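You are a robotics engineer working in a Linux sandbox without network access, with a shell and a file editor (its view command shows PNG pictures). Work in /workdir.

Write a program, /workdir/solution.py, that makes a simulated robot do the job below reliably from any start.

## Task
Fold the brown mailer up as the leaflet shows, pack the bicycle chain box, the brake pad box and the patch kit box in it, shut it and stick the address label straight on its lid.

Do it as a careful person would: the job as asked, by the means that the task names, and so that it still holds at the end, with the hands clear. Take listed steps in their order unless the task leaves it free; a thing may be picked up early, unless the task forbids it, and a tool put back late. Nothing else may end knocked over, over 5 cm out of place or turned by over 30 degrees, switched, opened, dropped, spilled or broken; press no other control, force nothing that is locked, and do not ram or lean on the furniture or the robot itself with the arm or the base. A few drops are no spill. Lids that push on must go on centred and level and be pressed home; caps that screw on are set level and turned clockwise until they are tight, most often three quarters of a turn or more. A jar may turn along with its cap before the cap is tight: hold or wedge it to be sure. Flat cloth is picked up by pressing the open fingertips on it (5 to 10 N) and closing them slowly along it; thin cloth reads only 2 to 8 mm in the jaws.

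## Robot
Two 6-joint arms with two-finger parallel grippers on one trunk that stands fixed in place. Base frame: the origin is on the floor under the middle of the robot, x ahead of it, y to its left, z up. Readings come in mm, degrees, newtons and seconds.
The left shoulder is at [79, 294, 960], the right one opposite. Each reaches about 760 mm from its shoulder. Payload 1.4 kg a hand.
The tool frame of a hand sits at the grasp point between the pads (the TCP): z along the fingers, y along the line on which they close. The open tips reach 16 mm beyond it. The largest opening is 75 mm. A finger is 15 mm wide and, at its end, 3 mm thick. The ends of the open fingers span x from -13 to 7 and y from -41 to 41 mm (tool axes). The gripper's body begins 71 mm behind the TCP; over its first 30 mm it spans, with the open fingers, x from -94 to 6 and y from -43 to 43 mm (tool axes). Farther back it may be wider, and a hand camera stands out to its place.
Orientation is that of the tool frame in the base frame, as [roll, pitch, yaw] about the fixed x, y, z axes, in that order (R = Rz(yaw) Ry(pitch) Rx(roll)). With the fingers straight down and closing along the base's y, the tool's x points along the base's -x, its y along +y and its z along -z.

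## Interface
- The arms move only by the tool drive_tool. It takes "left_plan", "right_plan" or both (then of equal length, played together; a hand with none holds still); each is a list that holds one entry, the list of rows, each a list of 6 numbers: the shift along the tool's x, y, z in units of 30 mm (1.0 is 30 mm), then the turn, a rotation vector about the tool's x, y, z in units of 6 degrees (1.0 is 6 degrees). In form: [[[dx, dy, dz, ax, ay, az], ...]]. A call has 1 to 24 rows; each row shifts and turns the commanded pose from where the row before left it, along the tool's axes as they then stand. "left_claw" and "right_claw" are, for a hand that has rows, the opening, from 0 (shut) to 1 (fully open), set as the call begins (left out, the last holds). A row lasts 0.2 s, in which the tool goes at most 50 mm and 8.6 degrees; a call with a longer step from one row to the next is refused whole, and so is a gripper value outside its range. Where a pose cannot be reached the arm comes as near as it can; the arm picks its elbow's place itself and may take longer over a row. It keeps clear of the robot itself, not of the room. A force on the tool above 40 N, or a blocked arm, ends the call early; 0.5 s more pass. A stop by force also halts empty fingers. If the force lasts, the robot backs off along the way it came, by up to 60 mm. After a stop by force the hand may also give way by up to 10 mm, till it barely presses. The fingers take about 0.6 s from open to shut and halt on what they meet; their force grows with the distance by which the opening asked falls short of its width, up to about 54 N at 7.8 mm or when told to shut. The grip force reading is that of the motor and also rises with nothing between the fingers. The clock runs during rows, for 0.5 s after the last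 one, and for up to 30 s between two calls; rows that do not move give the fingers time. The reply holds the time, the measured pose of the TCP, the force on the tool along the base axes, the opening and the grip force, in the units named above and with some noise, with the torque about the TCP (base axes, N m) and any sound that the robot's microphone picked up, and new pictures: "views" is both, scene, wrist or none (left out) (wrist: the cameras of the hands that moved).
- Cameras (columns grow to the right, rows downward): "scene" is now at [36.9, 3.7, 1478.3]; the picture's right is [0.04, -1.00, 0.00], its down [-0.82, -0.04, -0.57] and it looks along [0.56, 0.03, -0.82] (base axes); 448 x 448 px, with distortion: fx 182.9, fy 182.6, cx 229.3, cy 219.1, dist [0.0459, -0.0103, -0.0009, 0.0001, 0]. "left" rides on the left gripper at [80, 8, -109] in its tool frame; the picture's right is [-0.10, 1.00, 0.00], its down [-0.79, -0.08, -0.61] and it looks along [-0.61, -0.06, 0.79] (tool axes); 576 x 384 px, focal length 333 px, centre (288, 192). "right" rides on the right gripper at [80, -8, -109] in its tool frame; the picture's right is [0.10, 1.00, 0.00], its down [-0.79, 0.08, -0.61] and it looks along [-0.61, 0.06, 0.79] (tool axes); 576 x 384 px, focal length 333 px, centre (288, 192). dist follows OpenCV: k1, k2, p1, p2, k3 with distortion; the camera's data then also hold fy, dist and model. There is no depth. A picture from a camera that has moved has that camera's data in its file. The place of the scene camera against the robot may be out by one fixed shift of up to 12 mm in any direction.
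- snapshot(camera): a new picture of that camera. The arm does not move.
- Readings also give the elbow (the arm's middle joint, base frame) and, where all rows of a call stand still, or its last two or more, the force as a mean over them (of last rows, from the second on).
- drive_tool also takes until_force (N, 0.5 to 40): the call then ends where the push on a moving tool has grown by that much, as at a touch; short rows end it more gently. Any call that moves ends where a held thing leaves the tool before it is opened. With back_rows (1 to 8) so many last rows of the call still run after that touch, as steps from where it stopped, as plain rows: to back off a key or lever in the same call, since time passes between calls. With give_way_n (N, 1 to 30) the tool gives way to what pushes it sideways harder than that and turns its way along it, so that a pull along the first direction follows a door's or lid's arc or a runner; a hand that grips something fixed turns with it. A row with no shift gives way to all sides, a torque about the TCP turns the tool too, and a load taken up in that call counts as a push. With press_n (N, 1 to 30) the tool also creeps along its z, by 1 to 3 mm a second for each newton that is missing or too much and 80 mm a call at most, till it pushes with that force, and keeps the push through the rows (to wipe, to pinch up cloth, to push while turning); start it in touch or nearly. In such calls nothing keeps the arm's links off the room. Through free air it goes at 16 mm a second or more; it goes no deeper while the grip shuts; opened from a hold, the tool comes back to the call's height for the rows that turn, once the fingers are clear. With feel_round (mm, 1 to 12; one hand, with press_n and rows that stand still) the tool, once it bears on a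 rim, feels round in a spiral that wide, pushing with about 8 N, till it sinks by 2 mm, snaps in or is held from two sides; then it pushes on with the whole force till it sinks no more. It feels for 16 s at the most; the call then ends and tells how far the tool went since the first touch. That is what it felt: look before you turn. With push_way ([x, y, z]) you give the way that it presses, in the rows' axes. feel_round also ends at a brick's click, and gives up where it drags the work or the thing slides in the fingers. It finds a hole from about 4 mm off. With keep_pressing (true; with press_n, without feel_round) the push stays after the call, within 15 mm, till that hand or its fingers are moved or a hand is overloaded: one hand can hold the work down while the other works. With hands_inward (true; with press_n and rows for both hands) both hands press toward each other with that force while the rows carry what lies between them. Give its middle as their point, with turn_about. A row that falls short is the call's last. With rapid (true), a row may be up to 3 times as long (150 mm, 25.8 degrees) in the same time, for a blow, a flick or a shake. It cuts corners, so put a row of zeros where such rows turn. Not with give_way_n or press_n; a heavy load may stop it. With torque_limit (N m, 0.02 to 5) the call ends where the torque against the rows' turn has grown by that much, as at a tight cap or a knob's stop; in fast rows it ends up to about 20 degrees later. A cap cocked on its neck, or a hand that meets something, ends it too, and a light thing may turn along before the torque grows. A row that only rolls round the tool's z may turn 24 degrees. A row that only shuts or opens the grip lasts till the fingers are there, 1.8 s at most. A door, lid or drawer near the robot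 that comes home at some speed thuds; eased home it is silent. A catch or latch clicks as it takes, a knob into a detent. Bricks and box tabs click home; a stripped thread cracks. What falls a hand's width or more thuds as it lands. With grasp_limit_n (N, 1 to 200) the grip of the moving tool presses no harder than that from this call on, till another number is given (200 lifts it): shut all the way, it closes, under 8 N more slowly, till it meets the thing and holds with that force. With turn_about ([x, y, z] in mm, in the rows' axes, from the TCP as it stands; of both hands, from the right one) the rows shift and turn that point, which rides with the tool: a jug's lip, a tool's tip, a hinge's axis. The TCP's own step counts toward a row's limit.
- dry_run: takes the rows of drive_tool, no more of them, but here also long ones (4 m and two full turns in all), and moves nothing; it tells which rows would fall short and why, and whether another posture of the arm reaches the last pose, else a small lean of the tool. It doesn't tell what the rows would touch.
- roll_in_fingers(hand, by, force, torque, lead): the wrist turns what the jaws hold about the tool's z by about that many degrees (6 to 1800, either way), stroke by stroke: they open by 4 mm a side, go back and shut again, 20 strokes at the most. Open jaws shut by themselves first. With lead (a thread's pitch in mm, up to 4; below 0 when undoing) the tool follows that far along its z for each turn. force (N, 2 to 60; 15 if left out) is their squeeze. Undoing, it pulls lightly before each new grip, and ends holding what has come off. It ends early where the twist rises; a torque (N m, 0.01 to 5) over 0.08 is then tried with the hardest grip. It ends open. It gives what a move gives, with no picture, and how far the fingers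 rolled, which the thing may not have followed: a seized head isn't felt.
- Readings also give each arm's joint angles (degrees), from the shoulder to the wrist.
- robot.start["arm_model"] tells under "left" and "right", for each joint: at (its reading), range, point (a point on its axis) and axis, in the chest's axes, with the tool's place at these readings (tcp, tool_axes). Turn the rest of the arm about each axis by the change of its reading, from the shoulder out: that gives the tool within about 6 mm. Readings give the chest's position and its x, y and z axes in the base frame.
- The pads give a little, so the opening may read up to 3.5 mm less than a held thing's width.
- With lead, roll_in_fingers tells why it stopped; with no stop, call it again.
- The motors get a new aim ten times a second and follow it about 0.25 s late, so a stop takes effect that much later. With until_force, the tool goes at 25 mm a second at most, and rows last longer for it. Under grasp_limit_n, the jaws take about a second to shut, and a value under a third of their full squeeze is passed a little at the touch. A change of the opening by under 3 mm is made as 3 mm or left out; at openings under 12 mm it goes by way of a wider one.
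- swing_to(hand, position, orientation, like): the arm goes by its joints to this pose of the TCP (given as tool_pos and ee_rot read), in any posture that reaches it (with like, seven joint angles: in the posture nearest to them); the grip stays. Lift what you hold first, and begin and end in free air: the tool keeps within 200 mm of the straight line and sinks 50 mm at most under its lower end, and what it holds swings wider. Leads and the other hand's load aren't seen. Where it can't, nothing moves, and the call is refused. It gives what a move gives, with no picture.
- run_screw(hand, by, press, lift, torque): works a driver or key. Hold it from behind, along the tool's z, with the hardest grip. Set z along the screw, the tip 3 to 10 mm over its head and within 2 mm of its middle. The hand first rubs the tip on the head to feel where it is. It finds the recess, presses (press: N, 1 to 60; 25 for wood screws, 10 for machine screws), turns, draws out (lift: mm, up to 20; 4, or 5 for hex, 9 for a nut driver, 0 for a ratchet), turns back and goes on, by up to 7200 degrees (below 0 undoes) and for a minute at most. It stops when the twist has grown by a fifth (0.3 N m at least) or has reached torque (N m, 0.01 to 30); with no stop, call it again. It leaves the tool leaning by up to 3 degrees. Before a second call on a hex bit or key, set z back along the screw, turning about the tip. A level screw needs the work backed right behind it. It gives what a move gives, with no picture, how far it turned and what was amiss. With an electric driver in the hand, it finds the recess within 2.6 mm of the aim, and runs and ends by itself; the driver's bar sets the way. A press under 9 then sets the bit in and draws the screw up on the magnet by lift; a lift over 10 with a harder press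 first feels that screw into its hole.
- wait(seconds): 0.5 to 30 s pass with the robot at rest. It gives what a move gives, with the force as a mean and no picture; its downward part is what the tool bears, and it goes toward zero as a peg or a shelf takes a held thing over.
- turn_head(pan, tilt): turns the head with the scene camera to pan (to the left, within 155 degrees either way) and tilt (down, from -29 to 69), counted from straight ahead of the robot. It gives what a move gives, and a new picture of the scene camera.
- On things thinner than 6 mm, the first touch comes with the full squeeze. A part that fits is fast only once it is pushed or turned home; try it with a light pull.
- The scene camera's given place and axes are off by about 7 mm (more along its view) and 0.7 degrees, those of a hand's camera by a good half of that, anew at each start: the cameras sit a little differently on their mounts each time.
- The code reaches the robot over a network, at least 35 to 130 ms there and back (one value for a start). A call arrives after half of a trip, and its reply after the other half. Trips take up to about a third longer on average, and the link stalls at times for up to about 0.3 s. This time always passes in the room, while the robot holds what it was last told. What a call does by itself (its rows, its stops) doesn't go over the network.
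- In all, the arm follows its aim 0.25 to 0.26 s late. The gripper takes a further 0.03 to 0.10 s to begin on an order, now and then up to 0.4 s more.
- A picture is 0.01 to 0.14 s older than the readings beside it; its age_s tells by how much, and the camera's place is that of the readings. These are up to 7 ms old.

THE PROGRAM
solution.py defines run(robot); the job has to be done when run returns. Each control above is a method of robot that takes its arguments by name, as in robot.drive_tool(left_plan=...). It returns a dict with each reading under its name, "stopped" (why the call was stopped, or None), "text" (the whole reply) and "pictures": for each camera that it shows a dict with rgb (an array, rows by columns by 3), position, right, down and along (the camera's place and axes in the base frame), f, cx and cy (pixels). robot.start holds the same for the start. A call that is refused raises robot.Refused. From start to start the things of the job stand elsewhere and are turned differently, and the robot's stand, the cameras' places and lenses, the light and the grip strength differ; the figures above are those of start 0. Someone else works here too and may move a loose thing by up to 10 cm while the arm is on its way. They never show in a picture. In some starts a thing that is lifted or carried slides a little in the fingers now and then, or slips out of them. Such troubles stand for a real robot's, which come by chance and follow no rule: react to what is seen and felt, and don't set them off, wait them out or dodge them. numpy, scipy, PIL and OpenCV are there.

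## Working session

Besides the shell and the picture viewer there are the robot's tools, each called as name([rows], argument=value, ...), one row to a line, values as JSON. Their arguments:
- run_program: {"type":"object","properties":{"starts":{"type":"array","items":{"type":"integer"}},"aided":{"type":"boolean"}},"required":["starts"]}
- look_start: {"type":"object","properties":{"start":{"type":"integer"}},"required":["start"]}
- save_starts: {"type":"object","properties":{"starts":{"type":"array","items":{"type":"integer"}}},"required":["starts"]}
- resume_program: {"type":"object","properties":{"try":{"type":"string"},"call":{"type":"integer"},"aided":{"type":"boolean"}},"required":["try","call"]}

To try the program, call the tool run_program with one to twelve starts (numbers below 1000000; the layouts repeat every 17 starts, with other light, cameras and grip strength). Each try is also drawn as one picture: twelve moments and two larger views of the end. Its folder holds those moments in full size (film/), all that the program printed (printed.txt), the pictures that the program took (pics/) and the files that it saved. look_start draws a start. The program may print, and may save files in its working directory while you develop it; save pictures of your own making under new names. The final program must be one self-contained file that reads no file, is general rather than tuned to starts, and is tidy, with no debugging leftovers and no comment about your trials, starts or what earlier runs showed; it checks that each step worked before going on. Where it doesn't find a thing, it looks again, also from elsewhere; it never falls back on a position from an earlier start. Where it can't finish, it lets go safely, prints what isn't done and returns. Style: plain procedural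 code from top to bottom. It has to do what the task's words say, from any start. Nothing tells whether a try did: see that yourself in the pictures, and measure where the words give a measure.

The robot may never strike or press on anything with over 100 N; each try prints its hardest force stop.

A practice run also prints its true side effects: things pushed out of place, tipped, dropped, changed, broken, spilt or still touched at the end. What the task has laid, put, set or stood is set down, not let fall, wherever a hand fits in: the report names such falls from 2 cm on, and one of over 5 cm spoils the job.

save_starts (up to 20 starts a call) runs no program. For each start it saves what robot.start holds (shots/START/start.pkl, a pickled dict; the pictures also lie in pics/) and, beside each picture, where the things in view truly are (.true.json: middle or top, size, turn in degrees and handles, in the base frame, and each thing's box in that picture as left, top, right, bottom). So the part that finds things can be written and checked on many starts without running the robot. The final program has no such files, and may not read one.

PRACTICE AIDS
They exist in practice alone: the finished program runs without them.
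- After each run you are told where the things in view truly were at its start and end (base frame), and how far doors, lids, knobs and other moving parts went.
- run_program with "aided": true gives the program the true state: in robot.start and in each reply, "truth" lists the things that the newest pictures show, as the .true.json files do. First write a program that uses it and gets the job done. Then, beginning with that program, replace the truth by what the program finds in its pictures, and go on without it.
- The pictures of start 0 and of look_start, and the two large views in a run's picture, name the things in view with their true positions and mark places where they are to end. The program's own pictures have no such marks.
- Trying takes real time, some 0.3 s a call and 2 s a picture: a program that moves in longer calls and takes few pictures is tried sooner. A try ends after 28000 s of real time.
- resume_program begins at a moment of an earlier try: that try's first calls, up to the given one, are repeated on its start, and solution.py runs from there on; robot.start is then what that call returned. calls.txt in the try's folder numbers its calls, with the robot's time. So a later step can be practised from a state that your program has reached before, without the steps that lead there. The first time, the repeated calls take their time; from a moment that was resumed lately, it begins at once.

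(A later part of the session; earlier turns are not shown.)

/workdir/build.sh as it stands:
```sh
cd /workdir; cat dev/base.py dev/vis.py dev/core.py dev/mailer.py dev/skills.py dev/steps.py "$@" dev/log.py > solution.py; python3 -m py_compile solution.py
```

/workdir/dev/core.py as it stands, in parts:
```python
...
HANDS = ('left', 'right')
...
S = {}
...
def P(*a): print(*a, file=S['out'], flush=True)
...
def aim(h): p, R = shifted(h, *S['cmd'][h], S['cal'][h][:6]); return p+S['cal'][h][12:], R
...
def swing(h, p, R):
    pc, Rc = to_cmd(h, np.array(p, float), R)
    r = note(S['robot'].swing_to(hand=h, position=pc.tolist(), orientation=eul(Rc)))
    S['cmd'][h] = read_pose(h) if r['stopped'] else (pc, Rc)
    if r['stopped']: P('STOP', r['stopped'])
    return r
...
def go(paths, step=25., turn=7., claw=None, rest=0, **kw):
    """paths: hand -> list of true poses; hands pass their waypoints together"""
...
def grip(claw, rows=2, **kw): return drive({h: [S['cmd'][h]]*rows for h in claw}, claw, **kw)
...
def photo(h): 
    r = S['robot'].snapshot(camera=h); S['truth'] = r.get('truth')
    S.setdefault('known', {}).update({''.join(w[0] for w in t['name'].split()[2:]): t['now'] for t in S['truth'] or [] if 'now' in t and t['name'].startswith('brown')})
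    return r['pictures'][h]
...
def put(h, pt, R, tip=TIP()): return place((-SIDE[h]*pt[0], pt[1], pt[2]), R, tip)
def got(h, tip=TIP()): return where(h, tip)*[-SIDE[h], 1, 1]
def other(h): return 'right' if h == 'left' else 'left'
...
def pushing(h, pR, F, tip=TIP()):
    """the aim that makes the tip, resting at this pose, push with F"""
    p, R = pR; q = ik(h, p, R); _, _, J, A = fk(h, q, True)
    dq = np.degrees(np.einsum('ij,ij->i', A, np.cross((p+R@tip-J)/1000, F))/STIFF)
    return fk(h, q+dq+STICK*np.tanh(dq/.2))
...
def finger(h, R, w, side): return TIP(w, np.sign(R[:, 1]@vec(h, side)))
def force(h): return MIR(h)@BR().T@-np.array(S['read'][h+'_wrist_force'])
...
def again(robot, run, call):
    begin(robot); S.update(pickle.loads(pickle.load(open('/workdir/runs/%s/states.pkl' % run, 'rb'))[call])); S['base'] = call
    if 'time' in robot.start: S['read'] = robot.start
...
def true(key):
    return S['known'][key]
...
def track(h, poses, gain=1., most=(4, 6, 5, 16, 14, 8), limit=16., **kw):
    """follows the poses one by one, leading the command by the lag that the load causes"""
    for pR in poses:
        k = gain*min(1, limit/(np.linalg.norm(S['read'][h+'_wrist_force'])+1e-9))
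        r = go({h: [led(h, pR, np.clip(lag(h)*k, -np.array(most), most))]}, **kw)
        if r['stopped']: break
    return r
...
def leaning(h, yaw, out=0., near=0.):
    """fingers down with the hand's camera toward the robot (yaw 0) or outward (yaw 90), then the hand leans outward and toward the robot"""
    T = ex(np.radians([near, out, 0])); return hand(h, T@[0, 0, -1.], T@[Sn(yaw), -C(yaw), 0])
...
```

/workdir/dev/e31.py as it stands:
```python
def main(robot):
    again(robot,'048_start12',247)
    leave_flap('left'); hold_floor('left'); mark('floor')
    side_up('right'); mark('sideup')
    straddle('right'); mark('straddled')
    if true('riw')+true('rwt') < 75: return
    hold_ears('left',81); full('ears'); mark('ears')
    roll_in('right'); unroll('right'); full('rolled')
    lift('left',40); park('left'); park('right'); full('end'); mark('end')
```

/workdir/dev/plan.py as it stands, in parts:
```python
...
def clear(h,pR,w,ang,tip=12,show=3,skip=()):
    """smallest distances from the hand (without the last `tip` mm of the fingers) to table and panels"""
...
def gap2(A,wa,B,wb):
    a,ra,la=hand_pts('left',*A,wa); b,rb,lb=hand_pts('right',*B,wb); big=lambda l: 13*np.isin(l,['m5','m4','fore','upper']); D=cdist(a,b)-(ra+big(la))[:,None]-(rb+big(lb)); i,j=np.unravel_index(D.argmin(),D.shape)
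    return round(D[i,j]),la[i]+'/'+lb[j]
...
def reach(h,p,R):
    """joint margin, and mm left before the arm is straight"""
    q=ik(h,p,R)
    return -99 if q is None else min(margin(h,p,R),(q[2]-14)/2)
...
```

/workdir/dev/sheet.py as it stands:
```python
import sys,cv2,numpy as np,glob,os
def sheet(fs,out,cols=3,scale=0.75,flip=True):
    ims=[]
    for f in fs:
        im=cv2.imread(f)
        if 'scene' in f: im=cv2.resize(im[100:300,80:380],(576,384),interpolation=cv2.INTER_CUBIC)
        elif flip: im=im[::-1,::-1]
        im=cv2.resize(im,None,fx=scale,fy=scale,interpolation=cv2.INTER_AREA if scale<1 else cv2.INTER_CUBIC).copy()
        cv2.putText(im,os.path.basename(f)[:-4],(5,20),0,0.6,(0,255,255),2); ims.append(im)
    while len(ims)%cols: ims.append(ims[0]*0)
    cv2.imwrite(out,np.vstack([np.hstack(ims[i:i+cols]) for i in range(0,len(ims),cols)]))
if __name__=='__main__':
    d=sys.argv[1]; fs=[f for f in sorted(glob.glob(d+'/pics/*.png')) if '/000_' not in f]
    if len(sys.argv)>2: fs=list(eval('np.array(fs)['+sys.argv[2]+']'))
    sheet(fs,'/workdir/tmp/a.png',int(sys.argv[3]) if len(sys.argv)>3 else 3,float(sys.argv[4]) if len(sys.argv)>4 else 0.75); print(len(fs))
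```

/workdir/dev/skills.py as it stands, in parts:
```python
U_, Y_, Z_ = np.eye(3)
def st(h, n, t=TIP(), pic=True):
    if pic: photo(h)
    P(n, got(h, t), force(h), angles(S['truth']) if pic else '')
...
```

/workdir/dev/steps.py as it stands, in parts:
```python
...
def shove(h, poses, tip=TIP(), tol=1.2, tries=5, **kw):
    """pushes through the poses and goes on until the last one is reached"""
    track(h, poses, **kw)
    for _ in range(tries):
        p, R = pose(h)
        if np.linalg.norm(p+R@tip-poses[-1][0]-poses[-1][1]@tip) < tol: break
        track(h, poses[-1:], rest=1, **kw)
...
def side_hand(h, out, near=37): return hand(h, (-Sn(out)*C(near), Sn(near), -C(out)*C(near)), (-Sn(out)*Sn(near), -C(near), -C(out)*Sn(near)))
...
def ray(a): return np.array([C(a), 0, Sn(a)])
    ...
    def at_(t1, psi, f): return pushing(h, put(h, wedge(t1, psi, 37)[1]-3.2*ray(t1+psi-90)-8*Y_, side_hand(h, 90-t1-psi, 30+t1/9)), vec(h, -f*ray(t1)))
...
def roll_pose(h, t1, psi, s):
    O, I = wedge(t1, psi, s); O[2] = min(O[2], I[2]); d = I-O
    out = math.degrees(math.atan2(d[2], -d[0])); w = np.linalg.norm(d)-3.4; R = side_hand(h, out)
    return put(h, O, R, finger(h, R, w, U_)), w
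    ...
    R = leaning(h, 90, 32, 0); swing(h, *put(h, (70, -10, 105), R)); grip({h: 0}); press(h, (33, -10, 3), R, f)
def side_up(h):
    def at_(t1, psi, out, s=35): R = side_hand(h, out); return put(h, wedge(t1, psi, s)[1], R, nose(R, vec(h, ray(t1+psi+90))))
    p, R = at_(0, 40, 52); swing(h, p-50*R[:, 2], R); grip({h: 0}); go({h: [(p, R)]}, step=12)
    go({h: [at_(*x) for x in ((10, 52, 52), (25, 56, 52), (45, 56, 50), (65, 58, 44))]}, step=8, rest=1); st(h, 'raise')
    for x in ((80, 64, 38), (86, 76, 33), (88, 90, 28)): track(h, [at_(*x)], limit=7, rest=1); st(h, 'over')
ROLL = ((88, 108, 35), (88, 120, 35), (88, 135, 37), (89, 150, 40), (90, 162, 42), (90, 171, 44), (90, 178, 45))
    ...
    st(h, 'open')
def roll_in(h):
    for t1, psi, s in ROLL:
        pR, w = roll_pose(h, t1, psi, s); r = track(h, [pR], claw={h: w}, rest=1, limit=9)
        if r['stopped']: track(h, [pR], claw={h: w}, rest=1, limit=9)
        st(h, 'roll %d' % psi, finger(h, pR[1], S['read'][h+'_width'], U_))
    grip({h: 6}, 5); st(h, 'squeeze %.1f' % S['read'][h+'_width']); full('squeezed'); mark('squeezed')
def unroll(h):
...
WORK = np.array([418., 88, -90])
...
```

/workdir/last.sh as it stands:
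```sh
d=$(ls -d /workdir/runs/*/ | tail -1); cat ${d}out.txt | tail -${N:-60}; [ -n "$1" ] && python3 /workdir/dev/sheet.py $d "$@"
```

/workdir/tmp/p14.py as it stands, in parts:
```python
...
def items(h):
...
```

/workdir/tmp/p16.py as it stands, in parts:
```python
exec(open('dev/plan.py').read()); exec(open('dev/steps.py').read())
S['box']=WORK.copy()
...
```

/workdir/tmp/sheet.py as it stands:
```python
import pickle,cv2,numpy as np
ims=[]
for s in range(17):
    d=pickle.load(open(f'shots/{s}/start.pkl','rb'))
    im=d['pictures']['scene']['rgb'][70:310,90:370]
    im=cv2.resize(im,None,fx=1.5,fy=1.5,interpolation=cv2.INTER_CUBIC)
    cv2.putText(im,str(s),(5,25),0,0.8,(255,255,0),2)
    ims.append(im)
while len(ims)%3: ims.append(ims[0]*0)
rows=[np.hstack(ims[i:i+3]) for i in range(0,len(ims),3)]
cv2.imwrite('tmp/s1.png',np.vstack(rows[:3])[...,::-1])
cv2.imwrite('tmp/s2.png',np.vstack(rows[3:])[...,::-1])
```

```bash
cd /workdir; python3 - <<'E'
s=open('dev/steps.py').read()
s=s.replace("""    p, R = at_(0, 40, 52); swing(h, p-50*R[:, 2], R); grip({h: 0}); go({h: [(p, R)]}, step=12)
    go({h: [at_(*x) for x in ((10, 52, 52), (25, 56, 52), (45, 56, 50), (65, 58, 44))]}, step=8, rest=1); st(h, 'raise')
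    for x in ((80, 64, 38), (86, 76, 33), (88, 90, 28)): track(h, [at_(*x)], limit=7, rest=1); st(h, 'over')""",
"""    p, R = at_(0, 30, 52, 20); swing(h, p-50*R[:, 2], R); grip({h: 0}); go({h: [(p, R)]}, step=12)
    for x in ((10, 54, 52, 8), (22, 56, 52, 6), (36, 56, 52, 6), (52, 56, 50, 8), (68, 58, 46, 12), (80, 62, 40, 22), (86, 74, 33, 30), (88, 90, 28, 35)): track(h, [at_(*x)], limit=7, rest=1, step=8); st(h, 'over')""")
open('dev/steps.py','w').write(s)
E
sed -i "s/again(robot,'048_start12',247)/again(robot,'049_start12',254)/; /leave_flap/d" dev/e31.py; sh build.sh dev/e31.py
```

```text
(no output)
```

resume_program(try="049_start12", call=254, aided=true)

```text
start 12: the program ran to its end; ended at 378 s after 23 calls; force stops 0; side effects: spares mailer is still touched; picture: runs/050_start12/film.png
truly, at the start (base frame, mm): brown mailer middle [404.0, 88.0, 751.0], turned -74.0 degrees; bicycle chain box middle [394.0, 456.0, 760.0], turned -21.0 degrees; brown mailer inside top [408.0, 89.0, 753.0], turned -74.0 degrees; brake pad box middle [646.0, 288.0, 759.0], turned -110.0 degrees; patch kit box middle [405.0, -228.0, 760.0], turned 27.0 degrees; address label middle [615.0, -127.0, 826.0], turned -114.0 degrees; brown mailer left wall top middle [363.0, 229.0, 751.0], turned to -0.0 degrees (shut 90.0, open 0.0); brown mailer left inner wall middle [355.0, 258.0, 751.0], turned to -0.0 degrees (shut 90.0, open 0.0); brown mailer left outer wall middle [372.0, 199.0, 751.0], turned to -0.0 degrees (shut 90.0, open 0.0); brown mailer left front ear middle [302.0, 169.0, 751.0], turned to -0.0 degrees (shut 90.0, open 0.0); brown mailer right front ear middle [361.0, -35.0, 751.0], turned to -0.0 degrees (shut 90.0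, open 0.0); brown mailer left back ear middle [447.0, 211.0, 751.0], turned to 0.0 degrees (shut 90.0, open 0.0); brown mailer front wall middle [331.0, 67.0, 751.0], turned to 0.0 degrees (shut 90.0, open 0.0); brown mailer right outer wall middle [436.0, -24.0, 751.0], turned to -0.0 degrees (shut 90.0, open 0.0); brown mailer right wall top middle [445.0, -53.0, 751.0], turned to -0.0 degrees (shut 90.0, open 0.0); brown mailer right inner wall middle [453.0, -82.0, 751.0], turned to -0.0 degrees (shut 90.0, open 0.0)
truly, at the end (base frame, mm): brown mailer middle [408.0, 84.0, 751.0], turned -93.0 degrees; bicycle chain box middle [394.0, 456.0, 760.0], turned -21.0 degrees; brown mailer inside top [412.0, 84.0, 753.0], turned -93.0 degrees; brake pad box middle [646.0, 288.0, 759.0], turned -110.0 degrees; patch kit box middle [405.0, -228.0, 760.0], turned 27.0 degrees; address label middle [615.0, -127.0, 825.0], turned -114.0 degrees; brown mailer right front ear middle [372.0, -3.0, 780.0], turned to 78.8 degrees (shut 90.0, open 0.0); brown mailer right back ear middle [440.0, -5.0, 782.0], turned to 83.2 degrees (shut 90.0, open 0.0); brown mailer left front ear middle [380.0, 174.0, 780.0], turned to 81.2 degrees (shut 90.0, open 0.0); brown mailer front wall middle [355.0, 87.0, 778.0], turned to 81.0 degrees (shut 90.0, open 0.0); brown mailer left back ear middle [448.0, 171.0, 782.0], turned to 81.6 degrees (shut 90.0, open 0.0); brown mailer right outer wall middle [403.0, -31.0, 757.0], turned to 12.3 degrees (shut 90.0, open 0.0); brown mailer left outer wall middle [413.0, 200.0, 751.0], turned to 0.0 degrees (shut 90.0, open 0.0); brown mailer back wall middle [465.0, 82.0, 778.0], turned to 73.3 degrees (shut 90.0, open 0.0); brown mailer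 right inner wall middle [401.0, -71.0, 794.0], turned to 12.2 degrees (shut 90.0, open 0.0); brown mailer right wall top middle [402.0, -59.0, 766.0], turned to 44.5 degrees (shut 90.0, open 0.0)
truly, parts that move: brown mailer left wall top turns from 90 (shut) to 0 (open) degrees: -0 at the start, -0 to 0.3 on the way, 0.3 at the end; brown mailer left inner wall turns from 90 (shut) to 0 (open) degrees: -0 at the start, -0 to -0 on the way, -0 at the end; brown mailer left outer wall turns from 90 (shut) to 0 (open) degrees: -0 at the start, -0 to -0 on the way, 0 at the end; brown mailer left front ear turns from 90 (shut) to 0 (open) degrees: -0 at the start, -0 to 81.3 on the way, 81.2 at the end; brown mailer right front ear turns from 90 (shut) to 0 (open) degrees: -0 at the start, -0 to 78.8 on the way, 78.8 at the end; brown mailer left back ear turns from 90 (shut) to 0 (open) degrees: 0 at the start, 0 to 81.6 on the way, 81.6 at the end; brown mailer front wall turns from 90 (shut) to 0 (open) degrees: 0 at the start, 0 to 81 on the way, 81 at the end; brown mailer right outer wall turns from 90 (shut) to 0 (open) degrees: -0 at the start, -0 to 30.8 on the way, 12.3 at the end
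```

```bash
cd /workdir; N=80 sh last.sh
```

```text
over [157.7   3.4  17.8] [-1.2  1.1  1.5] bw=73 fw=81 lbe=82 lfe=81 rbe=83 rfe=79 riw=10 row=10 rwt=35 B[408  84 751] -93 t0
over [154.3   4.9  30.6] [-1.  -0.7  3.5] bw=73 fw=81 lbe=82 lfe=81 rbe=83 rfe=79 riw=10 row=16 rwt=39 B[408  84 751] -93 t0
over [146.2   5.4  45.2] [-0.5 -0.5  0.8] bw=73 fw=81 lbe=82 lfe=81 rbe=83 rfe=79 riw=13 row=23 rwt=50 B[408  84 751] -93 t0
over [128.4   6.7  63.7] [-1.  -0.5  0.2] bw=73 fw=81 lbe=82 lfe=81 rbe=83 rfe=79 riw=19 row=24 rwt=70 B[408  84 751] -93 t0
over [108.4   4.4  71.7] [-1.7  0.2  0.7] bw=73 fw=81 lbe=82 lfe=81 rbe=83 rfe=79 riw=21 row=31 rwt=77 B[408  84 751] -93 t0
over [78.4  3.3 82.6] [-0.4 -0.2  0.2] bw=73 fw=81 lbe=82 lfe=81 rbe=83 rfe=79 riw=12 row=12 B[408  84 751] -93 t0
over [60.8  5.9 85.9] [-1.2  0.9 -0.8] bw=73 fw=81 lbe=82 lfe=81 rbe=83 rfe=79 riw=12 row=12 B[408  84 751] -93 t0
over [50.5  4.7 69.5] [-1.   0.4 -1. ] bw=73 fw=81 lbe=82 lfe=81 rbe=83 rfe=79 row=12 B[408  84 751] -93 t0
MARK sideup 273
open [71.8  0.5 51.9] [0.3 0.  0.2] bw=73 fw=81 lbe=82 lfe=81 rbe=83 rfe=79 riw=12 row=12 rwt=44 B[408  84 751] -93 t0
MARK straddled 277
```

```bash
cd /workdir; N=1 sh last.sh '0:6' 3 0.7
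```

```text
MARK straddled 277
6
```

View /workdir/tmp/a.png

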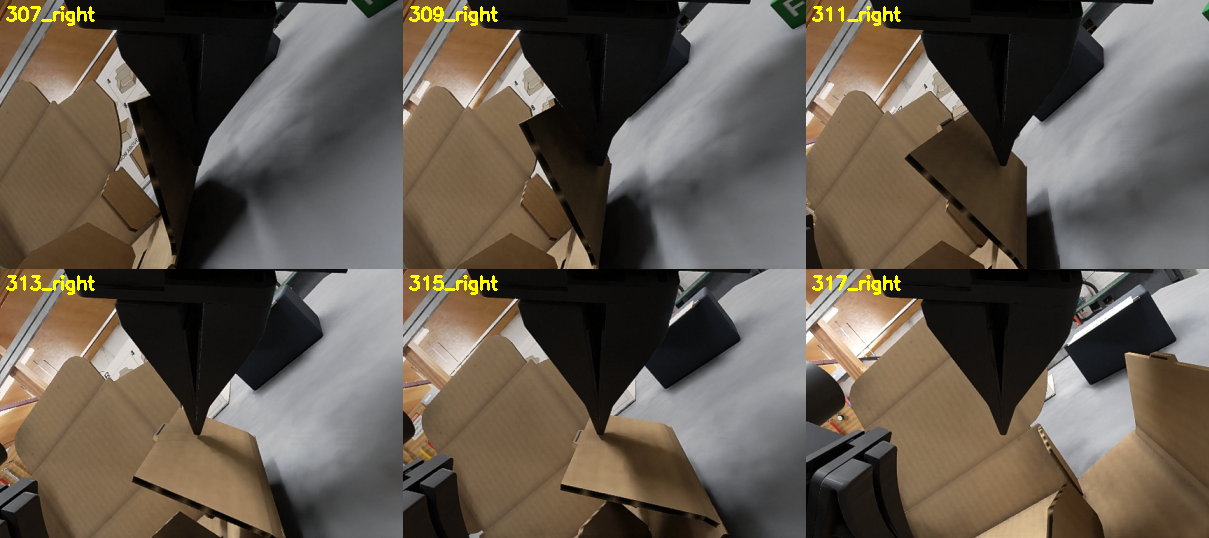

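```bash
cd /workdir
python3 - <<'E'
s=open('dev/steps.py').read()
i=s.index('def side_up(h):'); j=s.index('def roll_in(h):')
s=s[:i]+'''def under(h, r, a, out, w): R = side_hand(h, out); return put(h, np.array([88.4, 0, 1.5])+r*ray(a), R, finger(h, R, w, U_))
def side_up(h):
    at_ = lambda r, a, out, w=75: under(h, r, a, out, w)
    p, R = at_(85, 8, 48); swing(h, p-55*R[:, 2], R); grip({h: 75}); go({h: [(p, R), at_(62, 9, 48)]}, step=12)
    go({h: [at_(*x) for x in ((56, 16, 48), (54, 30, 50), (52, 45, 53), (50, 60, 56))]}, step=7); st(h, 'raise')
    shove(h, [at_(49, 72, 58), at_(48, 84, 58)], tol=2, tries=2, limit=8); st(h, 'raised')
    for r, w in ((45, 66), (42, 57)): track(h, [at_(r, 85, 58, w)], claw={h: w}, rest=1, limit=8)
    st(h, 'over')
def roll(h, stages):
    for t1, psi, s in stages:
        pR, w = roll_pose(h, t1, psi, s); r = track(h, [pR], claw={h: w}, rest=1, limit=9)
        if r['stopped']: track(h, [pR], claw={h: w}, rest=1, limit=9)
        st(h, 'roll %d' % psi, finger(h, pR[1], S['read'][h+'_width'], U_))
ROLL = ((89, 66, 37), (89, 80, 36), (88, 95, 35), (88, 108, 35), (88, 120, 35), (88, 135, 37), (89, 150, 40), (90, 162, 42), (90, 171, 44), (90, 178, 45))
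'''+s[j:]
i=s.index('def roll_in(h):'); j=s.index("    grip({h: 6}, 5); st(h, 'squeeze")
s=s[:i]+"def roll_in(h):\n    roll(h, ROLL[3:])\n"+s[j:]
open('dev/steps.py','w').write(s)
E
sed -i "s/straddle('right')/roll('right',ROLL[:3])/" dev/e31.py; sh build.sh dev/e31.py
cat > tmp/p17.py <<'E'
exec(open('dev/plan.py').read()); exec(open('dev/steps.py').read())
S['box']=WORK.copy()
for h in HANDS:
  k=h[0]; A=lambda t1,psi: {'fw':82,'bw':78,k+'be':82,k+'fe':82,k+'ow':t1,k+'wt':psi*.78,k+'iw':psi*.22}; o=other(h); H=put(o,(33,-10,3),leaning(o,90,32,0))
  G=lambda pR,w: (gap2(pR,w,H,0) if h=='left' else gap2(H,0,pR,w))[0]
  for x in ((85,8,48,75),(62,9,48,75),(56,16,48,75),(54,30,50,75),(52,45,53,75),(50,60,56,75),(49,72,58,75),(48,84,58,75),(42,85,58,57)):
    pR=under(h,*x); print(h,x,round(reach(h,*pR)),G(pR,x[3]),clear(h,pR,x[3],A(max(12,x[1]+4),56),show=3))
  p,R=under(h,85,8,48,75); print(reach(h,p-55*R[:,2],R))
E
python3 tmp/p17.py
```

```text
left (85, 8, 48, 75) 32 105 table/f+ 13 liw/f+ 26 lwt/f+ 28
left (62, 9, 48, 75) 30 84 liw/f+ 6 lwt/f+ 6 low/f+ 9
left (56, 16, 48, 75) 30 75 lwt/f+ 2 liw/f+ 3 low/f+ 4
left (54, 30, 50, 75) 30 66 lwt/f+ 4 low/f+ 4 liw/f+ 5
left (52, 45, 53, 75) 29 57 lwt/f+ 4 low/f+ 4 liw/f+ 7
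left (50, 60, 56, 75) 28 49 lwt/f+ 5 low/f+ 5 liw/f+ 9
left (49, 72, 58, 75) 28 42 low/f+ 4 lwt/f+ 5 liw/f+ 11
left (48, 84, 58, 75) 28 33 low/f+ 5 lwt/f+ 6 lfe/f+ 8
left (42, 85, 58, 57) 28 40 lfe/f+ 5 low/f+ 6 lwt/f+ 10
29.314025874378217
right (85, 8, 48, 75) 33 105 table/f- 13 riw/f- 26 rwt/f- 28
right (62, 9, 48, 75) 35 84 riw/f- 6 rwt/f- 6 row/f- 9
right (56, 16, 48, 75) 36 75 rwt/f- 2 riw/f- 3 row/f- 4
right (54, 30, 50, 75) 36 66 rwt/f- 4 row/f- 4 riw/f- 5
right (52, 45, 53, 75) 36 57 row/f- 2 rwt/f- 2 riw/f- 7
right (50, 60, 56, 75) 36 49 rwt/f- 5 row/f- 5 riw/f- 9
right (49, 72, 58, 75) 34 42 row/f- 4 rwt/f- 5 riw/f- 11
right (48, 84, 58, 75) 35 33 row/f- 5 rwt/f- 6 rfe/f- 8
right (42, 85, 58, 57) 32 40 rfe/f- 5 row/f- 6 rwt/f- 10
22.874621385132258
```

resume_program(try="049_start12", call=254, aided=true)

```text
start 12: the program ran to its end; ended at 414 s after 68 calls; force stops 0; side effects: spares mailer on the floor; picture: runs/051_start12/film.png
truly, at the start (base frame, mm): brown mailer middle [404.0, 88.0, 751.0], turned -74.0 degrees; bicycle chain box middle [394.0, 456.0, 760.0], turned -21.0 degrees; brown mailer inside top [408.0, 89.0, 753.0], turned -74.0 degrees; brake pad box middle [646.0, 288.0, 759.0], turned -110.0 degrees; patch kit box middle [405.0, -228.0, 760.0], turned 27.0 degrees; address label middle [615.0, -127.0, 826.0], turned -114.0 degrees; brown mailer left wall top middle [363.0, 229.0, 751.0], turned to -0.0 degrees (shut 90.0, open 0.0); brown mailer left inner wall middle [355.0, 258.0, 751.0], turned to -0.0 degrees (shut 90.0, open 0.0); brown mailer left outer wall middle [372.0, 199.0, 751.0], turned to -0.0 degrees (shut 90.0, open 0.0); brown mailer left front ear middle [302.0, 169.0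, 751.0], turned to -0.0 degrees (shut 90.0, open 0.0); brown mailer right front ear middle [361.0, -35.0, 751.0], turned to -0.0 degrees (shut 90.0, open 0.0); brown mailer left back ear middle [447.0, 211.0, 751.0], turned to 0.0 degrees (shut 90.0, open 0.0); brown mailer front wall middle [331.0, 67.0, 751.0], turned to 0.0 degrees (shut 90.0, open 0.0); brown mailer right outer wall middle [436.0, -24.0, 751.0], turned to -0.0 degrees (shut 90.0, open 0.0); brown mailer right wall top middle [445.0, -53.0, 751.0], turned to -0.0 degrees (shut 90.0, open 0.0); brown mailer right inner wall middle [453.0, -82.0, 751.0], turned to -0.0 degrees (shut 90.0, open 0.0)
truly, at the end (base frame, mm): bicycle chain box middle [394.0, 456.0, 760.0], turned -21.0 degrees; brake pad box middle [646.0, 288.0, 759.0], turned -110.0 degrees; patch kit box middle [405.0, -228.0, 760.0], turned 27.0 degrees; address label middle [615.0, -127.0, 825.0], turned -114.0 degrees
truly, parts that move: brown mailer left wall top turns from 90 (shut) to 0 (open) degrees: -0 at the start, -0 to 0.9 on the way, 0.9 at the end; brown mailer left inner wall turns from 90 (shut) to 0 (open) degrees: -0 at the start, -0 to 0.7 on the way, 0.7 at the end; brown mailer left outer wall turns from 90 (shut) to 0 (open) degrees: -0 at the start, -0 to 2.6 on the way, 1.9 at the end; brown mailer left front ear turns from 90 (shut) to 0 (open) degrees: -0 at the start, -0 to 81.3 on the way, 74.7 at the end; brown mailer right front ear turns from 90 (shut) to 0 (open) degrees: -0 at the start, -0 to 92.6 on the way, 89 at the end; brown mailer left back ear turns from 90 (shut) to 0 (open) degrees: 0 at the start, 0 to 81.6 on the way, 80.5 at the end; brown mailer front wall turns from 90 (shut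) to 0 (open) degrees: 0 at the start, 0 to 91.4 on the way, 88.3 at the end; brown mailer right outer wall turns from 90 (shut) to 0 (open) degrees: -0 at the start, -0 to 90.8 on the way, 86.4 at the end
```

```bash
cd /workdir; N=80 sh last.sh
```

```text
raise [103.5  -0.6  64.5] [-1.5  0.5 -1.7] bw=73 fw=81 lbe=82 lfe=81 rbe=83 rfe=79 riw=13 row=44 rwt=43 B[408  84 751] -93 t0
raised [71.   1.7 85.9] [-0.9 -0.9 -0.3] bw=73 fw=80 lbe=82 lfe=81 rbe=92 rfe=90 riw=13 row=90 rwt=43 B[408  84 751] -93 t0
over [76.2 -0.1 69.3] [-1.8  0.  -2.3] bw=73 fw=80 lbe=82 lfe=81 rbe=90 rfe=89 riw=13 row=90 rwt=43 B[408  84 751] -93 t0
MARK sideup 267
roll 66 [91.3 -2.1 37.2] [-1.7  0.3  0. ] bw=73 fw=80 lbe=82 lfe=81 rbe=92 rfe=90 riw=14 row=90 rwt=50 B[408  84 751] -93 t0
roll 80 [91.  -1.2 38.8] [-1.5  0.  -0.1] bw=73 fw=80 lbe=82 lfe=81 rbe=94 rfe=90 riw=19 row=90 rwt=59 B[408  84 751] -93 t0
roll 95 [91.1  0.2 41.7] [-2.4  0.3  0. ] bw=73 fw=80 lbe=82 lfe=81 rbe=96 rfe=90 riw=22 row=90 rwt=65 B[408  84 751] -93 t0
MARK straddled 273
on [93.1  4.3 54. ] [ -1.1  -0.3 -17.9] lbe=77 lfe=74 rbe=90 rfe=89 riw=20 row=88 rwt=68 B[409  87 752] -93 t0
drawn 43.4 [92.  -0.8 50.1] [ -0.7   0.4 -18.7] lbe=78 lfe=74 rbe=89 rfe=89 riw=19 row=88 rwt=68 B[409  87 752] -93 t0
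FULL ears lbe=78 lfe=74 rbe=89 rfe=89 riw=19 row=88 rwt=68 B[409  87 752] -93 t0
MARK ears 288
roll 108 [88.7  1.8 46.8] [-1.8  1.8 -1.4] lbe=78 lfe=74 rbe=90 rfe=90 riw=21 row=90 rwt=70 B[409  87 751] -93 t0
roll 120 [89.4  2.7 52.9] [-3.7  4.5 -8.9] lbe=78 lfe=74 rbe=90 rfe=90 riw=23 row=90 rwt=70 B[409  87 751] -92 t0
roll 135 [87.5  5.7 34.3] [-1.8  0.2 -2.5] lbe=78 lfe=74 rbe=90 rfe=90 riw=66 row=90 rwt=70 B[409  87 751] -92 t0
roll 150 [89.7  2.5 26.8] [ 0.3 -0.8 -1.7] lbe=78 lfe=74 rbe=89 rfe=89 riw=74 row=90 rwt=78 B[409  87 751] -92 t0
roll 162 [90.8 -1.3 16.2] [ 1.7 -0.7 -1.4] fw=91 lbe=78 lfe=75 rbe=89 rfe=89 riw=86 row=90 rwt=81 B[409  87 751] -92 t0
STOP stopped in row 2 (right hand): the held thing left the tool; the comma
roll 171 [89.   0.  15.9] [ 0.   1.7 -0.1] fw=91 lbe=78 lfe=75 rbe=89 rfe=89 riw=98 row=89 rwt=74 B[409  87 752] -92 t0
STOP stopped in row 2 (right hand): the held thing left the tool; the comma
roll 178 [88.   0.7 15.7] [ 0.3  1.  -0.2] fw=91 lbe=78 lfe=75 rbe=89 rfe=89 riw=106 row=90 rwt=71 B[409  88 751] -92 t0
squeeze 8.4 [80.9  0.8 15.7] [ 0.4  0.  -1.9] fw=91 lbe=79 lfe=75 rbe=90 rfe=90 riw=111 row=90 rwt=69 B[409  89 752] -92 t0
FULL squeezed fw=91 lbe=79 lfe=75 rbe=90 rfe=90 riw=111 row=90 rwt=69 B[409  89 752] -92 t0
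MARK squeezed 309
free [ 82.3 -42.4  68.2] [ 0.6 -1.6  0.7] fw=88 lbe=78 lfe=75 rfe=89 riw=85 row=86 rwt=58 B[365  73 781] -95 t17
FULL rolled fw=88 lbe=78 lfe=75 rfe=89 riw=85 row=86 rwt=58 B[365  73 781] -95 t17
FULL end  B[ 148 -530    2] -21 t0
MARK end 322
```

```bash
cd /workdir; cat > dev/e32.py <<'E'
def fine(n):
    T = {}
    for c in ('scene', 'left', 'right'): photo(c); T.update({t['name']: t for t in S['truth']})
    P(n, got('right'), force('right'), 'w', S['read']['right_width'], S['read']['right_gripper_force'], ' '.join('%s=%.1f' % (k, true(k)) for k in ('row', 'rwt', 'riw', 'fw', 'bw')))
def main(robot):
    again(robot,'051_start12',309); h='right'; fine('start')
    p, R = aim(h)
    go({h: [(p-9*Z_, R)]}, step=2, rest=3); fine('down')
    grip({h: 0}, 6, grasp_limit_n=9); fine('light')
    go({h: [(p-12*Z_, R)]}, step=2, rest=3); fine('down')
    grip({h: 0}, 6, grasp_limit_n=200); fine('hard')
    go({h: [(p-16*Z_, R)]}, step=2, rest=3); fine('down')
    p1, R1 = put(h, (85, 0, 10), side_hand(h, -15)); go({h: [pushing(h, (p1, R1), -8*Z_)]}, turn=3, rest=3); fine('tilt in')
    p1, R1 = put(h, (85, 0, 10), side_hand(h, 10)); go({h: [pushing(h, (p1, R1), -8*Z_)]}, turn=3, rest=3); fine('tilt out')
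E
sh build.sh dev/e32.py
```

```text
(no output)
```

resume_program(try="051_start12", call=309, aided=true)

```text
start 12: the program ran to its end; ended at 421 s after 31 calls; force stops 0; side effects: spares mailer is still touched; spares mailer right side is still touched; spares mailer right inner is still touched; spares mailer left front ear is still touched; spares mailer left back ear is still touched; picture: runs/052_start12/film.png
truly, at the start (base frame, mm): brown mailer middle [404.0, 88.0, 751.0], turned -74.0 degrees; bicycle chain box middle [394.0, 456.0, 760.0], turned -21.0 degrees; brown mailer inside top [408.0, 89.0, 753.0], turned -74.0 degrees; brake pad box middle [646.0, 288.0, 759.0], turned -110.0 degrees; patch kit box middle [405.0, -228.0, 760.0], turned 27.0 degrees; address label middle [615.0, -127.0, 826.0], turned -114.0 degrees; brown mailer left wall top middle [363.0, 229.0, 751.0], turned to -0.0 degrees (shut 90.0, open 0.0); brown mailer left inner wall middle [355.0, 258.0, 751.0], turned to -0.0 degrees (shut 90.0, open 0.0); brown mailer left outer wall middle [372.0, 199.0, 751.0], turned to -0.0 degrees (shut 90.0, open 0.0); brown mailer left front ear middle [302.0, 169.0, 751.0], turned to -0.0 degrees (shut 90.0, open 0.0); brown mailer right front ear middle [361.0, -35.0, 751.0], turned to -0.0 degrees (shut 90.0, open 0.0); brown mailer left back ear middle [447.0, 211.0, 751.0], turned to 0.0 degrees (shut 90.0, open 0.0); brown mailer front wall middle [331.0, 67.0, 751.0], turned to 0.0 degrees (shut 90.0, open 0.0); brown mailer right outer wall middle [436.0, -24.0, 751.0], turned to -0.0 degrees (shut 90.0, open 0.0); brown mailer right wall top middle [445.0, -53.0, 751.0], turned to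 -0.0 degrees (shut 90.0, open 0.0); brown mailer right inner wall middle [453.0, -82.0, 751.0], turned to -0.0 degrees (shut 90.0, open 0.0)
truly, at the end (base frame, mm): brown mailer middle [413.0, 97.0, 776.0], turned -91.0 degrees; bicycle chain box middle [394.0, 456.0, 760.0], turned -21.0 degrees; brown mailer inside top [417.0, 97.0, 777.0], turned -91.0 degrees; patch kit box middle [405.0, -228.0, 760.0], turned 27.0 degrees; address label middle [615.0, -127.0, 825.0], turned -114.0 degrees; brown mailer right outer wall middle [412.0, 5.0, 778.0], turned to 90.0 degrees (shut 90.0, open 0.0); brown mailer right inner wall middle [412.0, 10.0, 783.0], turned to 110.8 degrees (shut 90.0, open 0.0); brown mailer right front ear middle [385.0, 9.0, 777.0], turned to 89.5 degrees (shut 90.0, open 0.0); brown mailer right wall top middle [411.0, 0.0, 807.0], turned to 69.3 degrees (shut 90.0, open 0.0); brown mailer left outer wall middle [415.0, 209.0, 808.0], turned to 0.3 degrees (shut 90.0, open 0.0); brown mailer left back ear middle [458.0, 189.0, 831.0], turned to 26.0 degrees (shut 90.0, open 0.0); brown mailer left front ear middle [372.0, 192.0, 829.0], turned to 16.7 degrees (shut 90.0, open 0.0); brown mailer left wall top middle [416.0, 238.0, 816.0], turned to 0.3 degrees (shut 90.0, open 0.0); brown mailer left inner wall middle [416.0, 267.0, 825.0], turned to -0.0 degrees (shut 90.0, open 0.0); brown mailer front wall middle [365.0, 91.0, 802.0], turned to 91.3 degrees (shut 90.0, open 0.0); brown mailer right lid wing middle [473.0, -25.0, 848.0], turned to 0.1 degrees (shut 90.0, open 0.0)
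truly, parts that move: brown mailer left wall top turns from 90 (shut) to 0 (open) degrees: -0 at the start, -0 to 0.3 on the way, 0.3 at the end; brown mailer left inner wall turns from 90 (shut) to 0 (open) degrees: -0 at the start, -0 to -0 on the way, -0 at the end; brown mailer left outer wall turns from 90 (shut) to 0 (open) degrees: -0 at the start, -0 to 1.1 on the way, 0.3 at the end; brown mailer left front ear turns from 90 (shut) to 0 (open) degrees: -0 at the start, -0 to 81.3 on the way, 16.7 at the end; brown mailer right front ear turns from 90 (shut) to 0 (open) degrees: -0 at the start, -0 to 92.6 on the way, 89.5 at the end; brown mailer left back ear turns from 90 (shut) to 0 (open) degrees: 0 at the start, 0 to 81.6 on the way, 26 at the end; brown mailer front wall turns from 90 (shut) to 0 (open) degrees: 0 at the start, 0 to 91.4 on the way, 91.3 at the end; brown mailer right outer wall turns from 90 (shut) to 0 (open) degrees: -0 at the start, -0 to 90.8 on the way, 90 at the end
```

```bash
cd /workdir; N=80 sh last.sh '0:6' 3 0.7
```

```text
start [81.   1.  15.6] [ 1.3 -0.7 -1.4] w 8.4 45.2 row=90.0 rwt=69.1 riw=111.0 fw=91.2 bw=73.4
down [80.8  0.9 15.1] [-0.5  0.8 -5.7] w 8.4 44.5 row=90.0 rwt=69.1 riw=111.0 fw=91.2 bw=73.4
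light [80.8  1.  15.2] [-0.2  0.7 -5.5] w 8.4 44.7 row=90.0 rwt=69.1 riw=111.0 fw=91.2 bw=73.4
down [80.8  1.1 14.9] [ 0.3  1.5 -6.6] w 8.4 45.0 row=90.0 rwt=69.1 riw=111.0 fw=91.2 bw=73.4
hard [80.8  1.2 14.9] [ 1.3  1.6 -7.4] w 8.4 44.7 row=90.0 rwt=69.1 riw=111.0 fw=91.2 bw=73.4
down [80.7  1.4 14.6] [-1.8  2.1 -8.3] w 8.4 44.9 row=90.0 rwt=69.1 riw=111.0 fw=91.2 bw=73.4
SHORT ['m would meet the other arm; short by 5.0 mm and 3.0 degrees)']
tilt in [66.   5.  13.9] [-3.6  1.  -8.2] w 9.1 47.8 row=90.5 rwt=71.8 riw=108.5 fw=91.4 bw=83.2
tilt out [73.   5.5 13.9] [ 3.  -1.8 -7. ] w 8.8 45.3 row=90.0 rwt=69.3 riw=110.8 fw=91.3 bw=83.2
6
```

View /workdir/tmp/a.png

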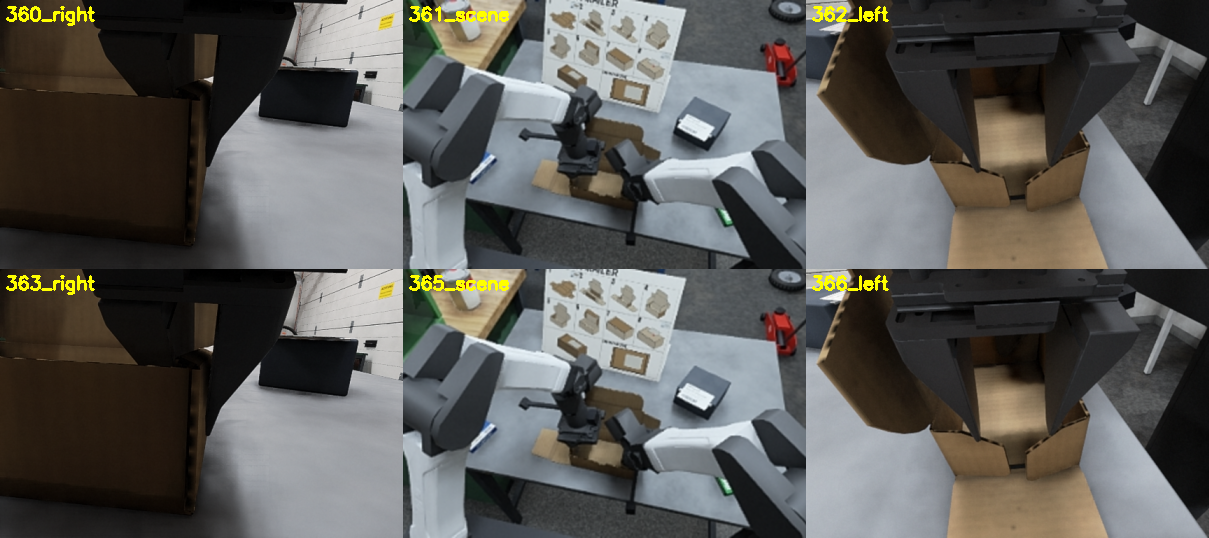

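```bash
cd /workdir; python3 - <<'E'
import pickle
L=pickle.load(open('runs/051_start12/log.pkl','rb'))
for i,(n,k,r) in enumerate(L):
    if n=='snapshot' and i>19:
        T={''.join(w[0] for w in t['name'].split()[2:]):t for t in r['truth'] if t['name'].startswith('brown')}
        print(i+254,k['camera'],' '.join('%s=%.1f'%(a,T[a]['now']) for a in ('fw','bw','l','row','rwt','riw') if a in T), 'rbe',T.get('rbe',{}).get('centre'),'rfe',T.get('rfe',{}).get('centre'),'box',T.get('',{}).get('centre'),T.get('',{}).get('yaw'))
print(L[-8][2]['truth'][:3])
E
```

```text
281 left row=87.6 rwt=67.8 riw=19.9 rbe [441.0, 0.0, 783.0] rfe [376.0, 3.0, 778.0] box [409.0, 87.0, 752.0] -93.0
285 left row=87.8 rwt=67.8 riw=19.4 rbe [433.0, 1.0, 777.0] rfe [378.0, 3.0, 776.0] box [409.0, 87.0, 752.0] -93.0
286 scene row=87.8 rwt=67.8 riw=19.4 rbe [433.0, 1.0, 777.0] rfe [378.0, 3.0, 776.0] box [409.0, 87.0, 752.0] -93.0
287 left row=87.8 rwt=67.8 riw=19.4 rbe [433.0, 1.0, 777.0] rfe [378.0, 3.0, 776.0] box [409.0, 87.0, 752.0] -93.0
288 right row=87.8 rwt=67.8 riw=19.4 rbe [433.0, 1.0, 777.0] rfe [378.0, 3.0, 776.0] box [409.0, 87.0, 752.0] -93.0
290 right row=89.8 rwt=70.0 riw=21.3 rbe [433.0, 1.0, 777.0] rfe [378.0, 3.0, 776.0] box [409.0, 87.0, 751.0] -93.0
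292 right row=89.8 rwt=70.1 riw=22.6 rbe [433.0, 1.0, 777.0] rfe [379.0, 3.0, 776.0] box [409.0, 87.0, 751.0] -92.0
294 right row=89.9 rwt=70.5 riw=66.4 rbe [435.0, 1.0, 779.0] rfe [378.0, 3.0, 777.0] box [409.0, 87.0, 751.0] -92.0
296 right row=89.6 rwt=78.0 riw=73.8 rbe [436.0, 1.0, 779.0] rfe [378.0, 3.0, 777.0] box [409.0, 87.0, 751.0] -92.0
298 right fw=91.4 row=89.5 rwt=80.9 riw=85.7 rbe [436.0, 1.0, 780.0] rfe [378.0, 3.0, 777.0] box [409.0, 87.0, 751.0] -92.0
301 right fw=91.3 row=89.2 rwt=74.1 riw=98.0 rbe [437.0, 1.0, 780.0] rfe [378.0, 3.0, 777.0] box [409.0, 87.0, 752.0] -92.0
304 right fw=91.2 row=89.7 rwt=70.6 riw=106.5 rbe [437.0, 2.0, 780.0] rfe [379.0, 4.0, 777.0] box [409.0, 88.0, 751.0] -92.0
306 right fw=91.2 row=90.0 rwt=69.1 riw=111.0 rbe [437.0, 2.0, 780.0] rfe [379.0, 4.0, 777.0] box [409.0, 89.0, 752.0] -92.0
307 scene fw=91.2 row=90.0 rwt=69.1 riw=111.0 rbe [437.0, 2.0, 780.0] rfe [379.0, 4.0, 777.0] box [409.0, 89.0, 752.0] -92.0
308 left fw=91.2 row=90.0 rwt=69.1 riw=111.0 rbe None rfe [379.0, 4.0, 777.0] box [409.0, 89.0, 752.0] -92.0
309 right fw=91.2 row=90.0 rwt=69.1 riw=111.0 rbe None rfe [379.0, 4.0, 777.0] box [409.0, 89.0, 752.0] -92.0
313 right fw=88.3 row=86.4 rwt=58.5 riw=84.9 rbe None rfe [338.0, -6.0, 824.0] box [365.0, 73.0, 781.0] -95.0
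314 scene fw=88.3 row=86.4 rwt=58.5 riw=84.9 rbe None rfe [338.0, -6.0, 824.0] box [365.0, 73.0, 781.0] -95.0
315 left fw=88.3 row=86.4 rwt=58.5 riw=84.9 rbe None rfe [338.0, -6.0, 824.0] box [365.0, 73.0, 781.0] -95.0
316 right fw=88.3 row=86.4 rwt=58.5 riw=84.9 rbe None rfe [338.0, -6.0, 824.0] box [365.0, 73.0, 781.0] -95.0
320 scene  rbe None rfe None box [135.0, -483.0, 96.0] -28.0
321 left  rbe None rfe None box [148.0, -530.0, 2.0] -21.0
322 right  rbe None rfe None box None None
[{'name': 'brown mailer', 'centre': [365.0, 73.0, 781.0], 'size': [176.0, 98.0, 3.0], 'yaw': -95.0, 'tilt': 17, 'foot_top_z': [756.0, 806.0]}, {'name': 'bicycle chain box', 'centre': [394.0, 456.0, 760.0], 'size': [95.0, 45.0, 20.0], 'yaw': -21.0, 'tilt': 0, 'foot_top_z': [750.0, 770.0]}, {'name': 'brown mailer inside', 'top': [369.0, 72.0, 781.0], 'size': [132.0, 71.0], 'yaw': -95.0}]
```

```bash
cd /workdir; python3 - <<'E'
import pickle,json,glob
seen={}
for f in glob.glob('shots/12/pics/*.true.json')+glob.glob('shots/0/pics/*.true.json'):
    d=json.load(open(f)); d=d if isinstance(d,list) else d.get('things',d)
    for t in d:
        if t['name'] not in seen: seen[t['name']]=1; print({k:v for k,v in t.items() if k not in('box',)})
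import cv2,numpy as np
L=pickle.load(open('runs/052_start12/log.pkl','rb'))
im=[r['pictures']['left']['rgb'] for n,k,r in L if n=='snapshot' and k['camera']=='left']
L=pickle.load(open('runs/051_start12/log.pkl','rb'))
im2=[r['pictures']['left']['rgb'] for n,k,r in L if n=='snapshot' and k['camera']=='left']
g=lambda a:(255*(a/255.)**.55).astype(np.uint8)
a=[cv2.resize(g(x[70:310,230:380]),None,fx=3,fy=3,interpolation=cv2.INTER_CUBIC) for x in (im2[1],im[0],im[-2])]
cv2.imwrite('tmp/a.png',np.hstack(a)[...,::-1])
E
```

```text
{'name': 'brown mailer', 'centre': [404.0, 88.0, 751.0], 'size': [176.0, 98.0, 3.0], 'yaw': -74.0, 'tilt': 0, 'foot_top_z': [750.0, 753.0]}
{'name': 'bicycle chain box', 'centre': [394.0, 456.0, 760.0], 'size': [95.0, 45.0, 20.0], 'yaw': -21.0, 'tilt': 0, 'foot_top_z': [750.0, 770.0]}
{'name': 'brown mailer inside', 'top': [408.0, 89.0, 753.0], 'size': [132.0, 71.0], 'yaw': -74.0}
{'name': 'brake pad box', 'centre': [646.0, 288.0, 759.0], 'size': [70.0, 42.0, 18.0], 'yaw': -110.0, 'tilt': 0, 'foot_top_z': [750.0, 768.0]}
{'name': 'patch kit box', 'centre': [405.0, -228.0, 760.0], 'size': [75.0, 38.0, 20.0], 'yaw': 27.0, 'tilt': 0, 'foot_top_z': [750.0, 770.0]}
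{'name': 'address label', 'centre': [615.0, -127.0, 826.0], 'size': [85.0, 60.0, 0.0], 'yaw': -114.0, 'tilt': 0, 'foot_top_z': [825.0, 826.0]}
{'name': 'brown mailer left wall top', 'centre': [363.0, 229.0, 751.0], 'moves': 'turns', 'axis': [0.96, 0.28, 0.0], 'pivot': [364.0, 225.0, 751.0], 'now': -0.0, 'shut_open': [90.0, 0.0]}
{'name': 'brown mailer left inner wall', 'centre': [355.0, 258.0, 751.0], 'handles': [[349.0, 276.0, 751.0]], 'moves': 'turns', 'axis': [0.96, 0.28, 0.0], 'pivot': [362.0, 232.0, 751.0], 'now': -0.0, 'shut_open': [90.0, 0.0]}
{'name': 'brown mailer left outer wall', 'centre': [372.0, 199.0, 751.0], 'moves': 'turns', 'axis': [0.96, 0.28, 0.0], 'pivot': [379.0, 173.0, 751.0], 'now': -0.0, 'shut_open': [90.0, 0.0]}
{'name': 'brown mailer left front ear', 'centre': [302.0, 169.0, 751.0], 'handles': [[302.0, 185.0, 751.0]], 'moves': 'turns', 'axis': [0.96, 0.28, 0.0], 'pivot': [306.0, 148.0, 751.0], 'now': -0.0, 'shut_open': [90.0, 0.0]}
{'name': 'brown mailer right front ear', 'centre': [361.0, -35.0, 751.0], 'handles': [[369.0, -49.0, 751.0]], 'moves': 'turns', 'axis': [-0.96, -0.28, 0.0], 'pivot': [353.0, -15.0, 751.0], 'now': -0.0, 'shut_open': [90.0, 0.0]}
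{'name': 'brown mailer left back ear', 'centre': [447.0, 211.0, 751.0], 'handles': [[438.0, 225.0, 751.0]], 'moves': 'turns', 'axis': [0.96, 0.28, 0.0], 'pivot': [455.0, 191.0, 751.0], 'now': 0.0, 'shut_open': [90.0, 0.0]}
{'name': 'brown mailer front wall', 'centre': [331.0, 67.0, 751.0], 'moves': 'turns', 'axis': [-0.28, 0.96, 0.0], 'pivot': [357.0, 74.0, 751.0], 'now': 0.0, 'shut_open': [90.0, 0.0]}
{'name': 'brown mailer right outer wall', 'centre': [436.0, -24.0, 751.0], 'moves': 'turns', 'axis': [-0.96, -0.28, 0.0], 'pivot': [428.0, 3.0, 751.0], 'now': -0.0, 'shut_open': [90.0, 0.0]}
{'name': 'brown mailer right wall top', 'centre': [445.0, -53.0, 751.0], 'moves': 'turns', 'axis': [-0.96, -0.28, 0.0], 'pivot': [444.0, -50.0, 751.0], 'now': -0.0, 'shut_open': [90.0, 0.0]}
{'name': 'brown mailer right inner wall', 'centre': [453.0, -82.0, 751.0], 'handles': [[458.0, -101.0, 751.0]], 'moves': 'turns', 'axis': [-0.96, -0.28, 0.0], 'pivot': [446.0, -56.0, 751.0], 'now': -0.0, 'shut_open': [90.0, 0.0]}
{'name': 'brown mailer left lid wing', 'centre': [583.0, 145.0, 751.0], 'handles': [[584.0, 166.0, 751.0]], 'moves': 'turns', 'axis': [0.9, 0.44, 0.0], 'pivot': [590.0, 126.0, 751.0], 'now': 0.0, 'shut_open': [90.0, 0.0]}
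```

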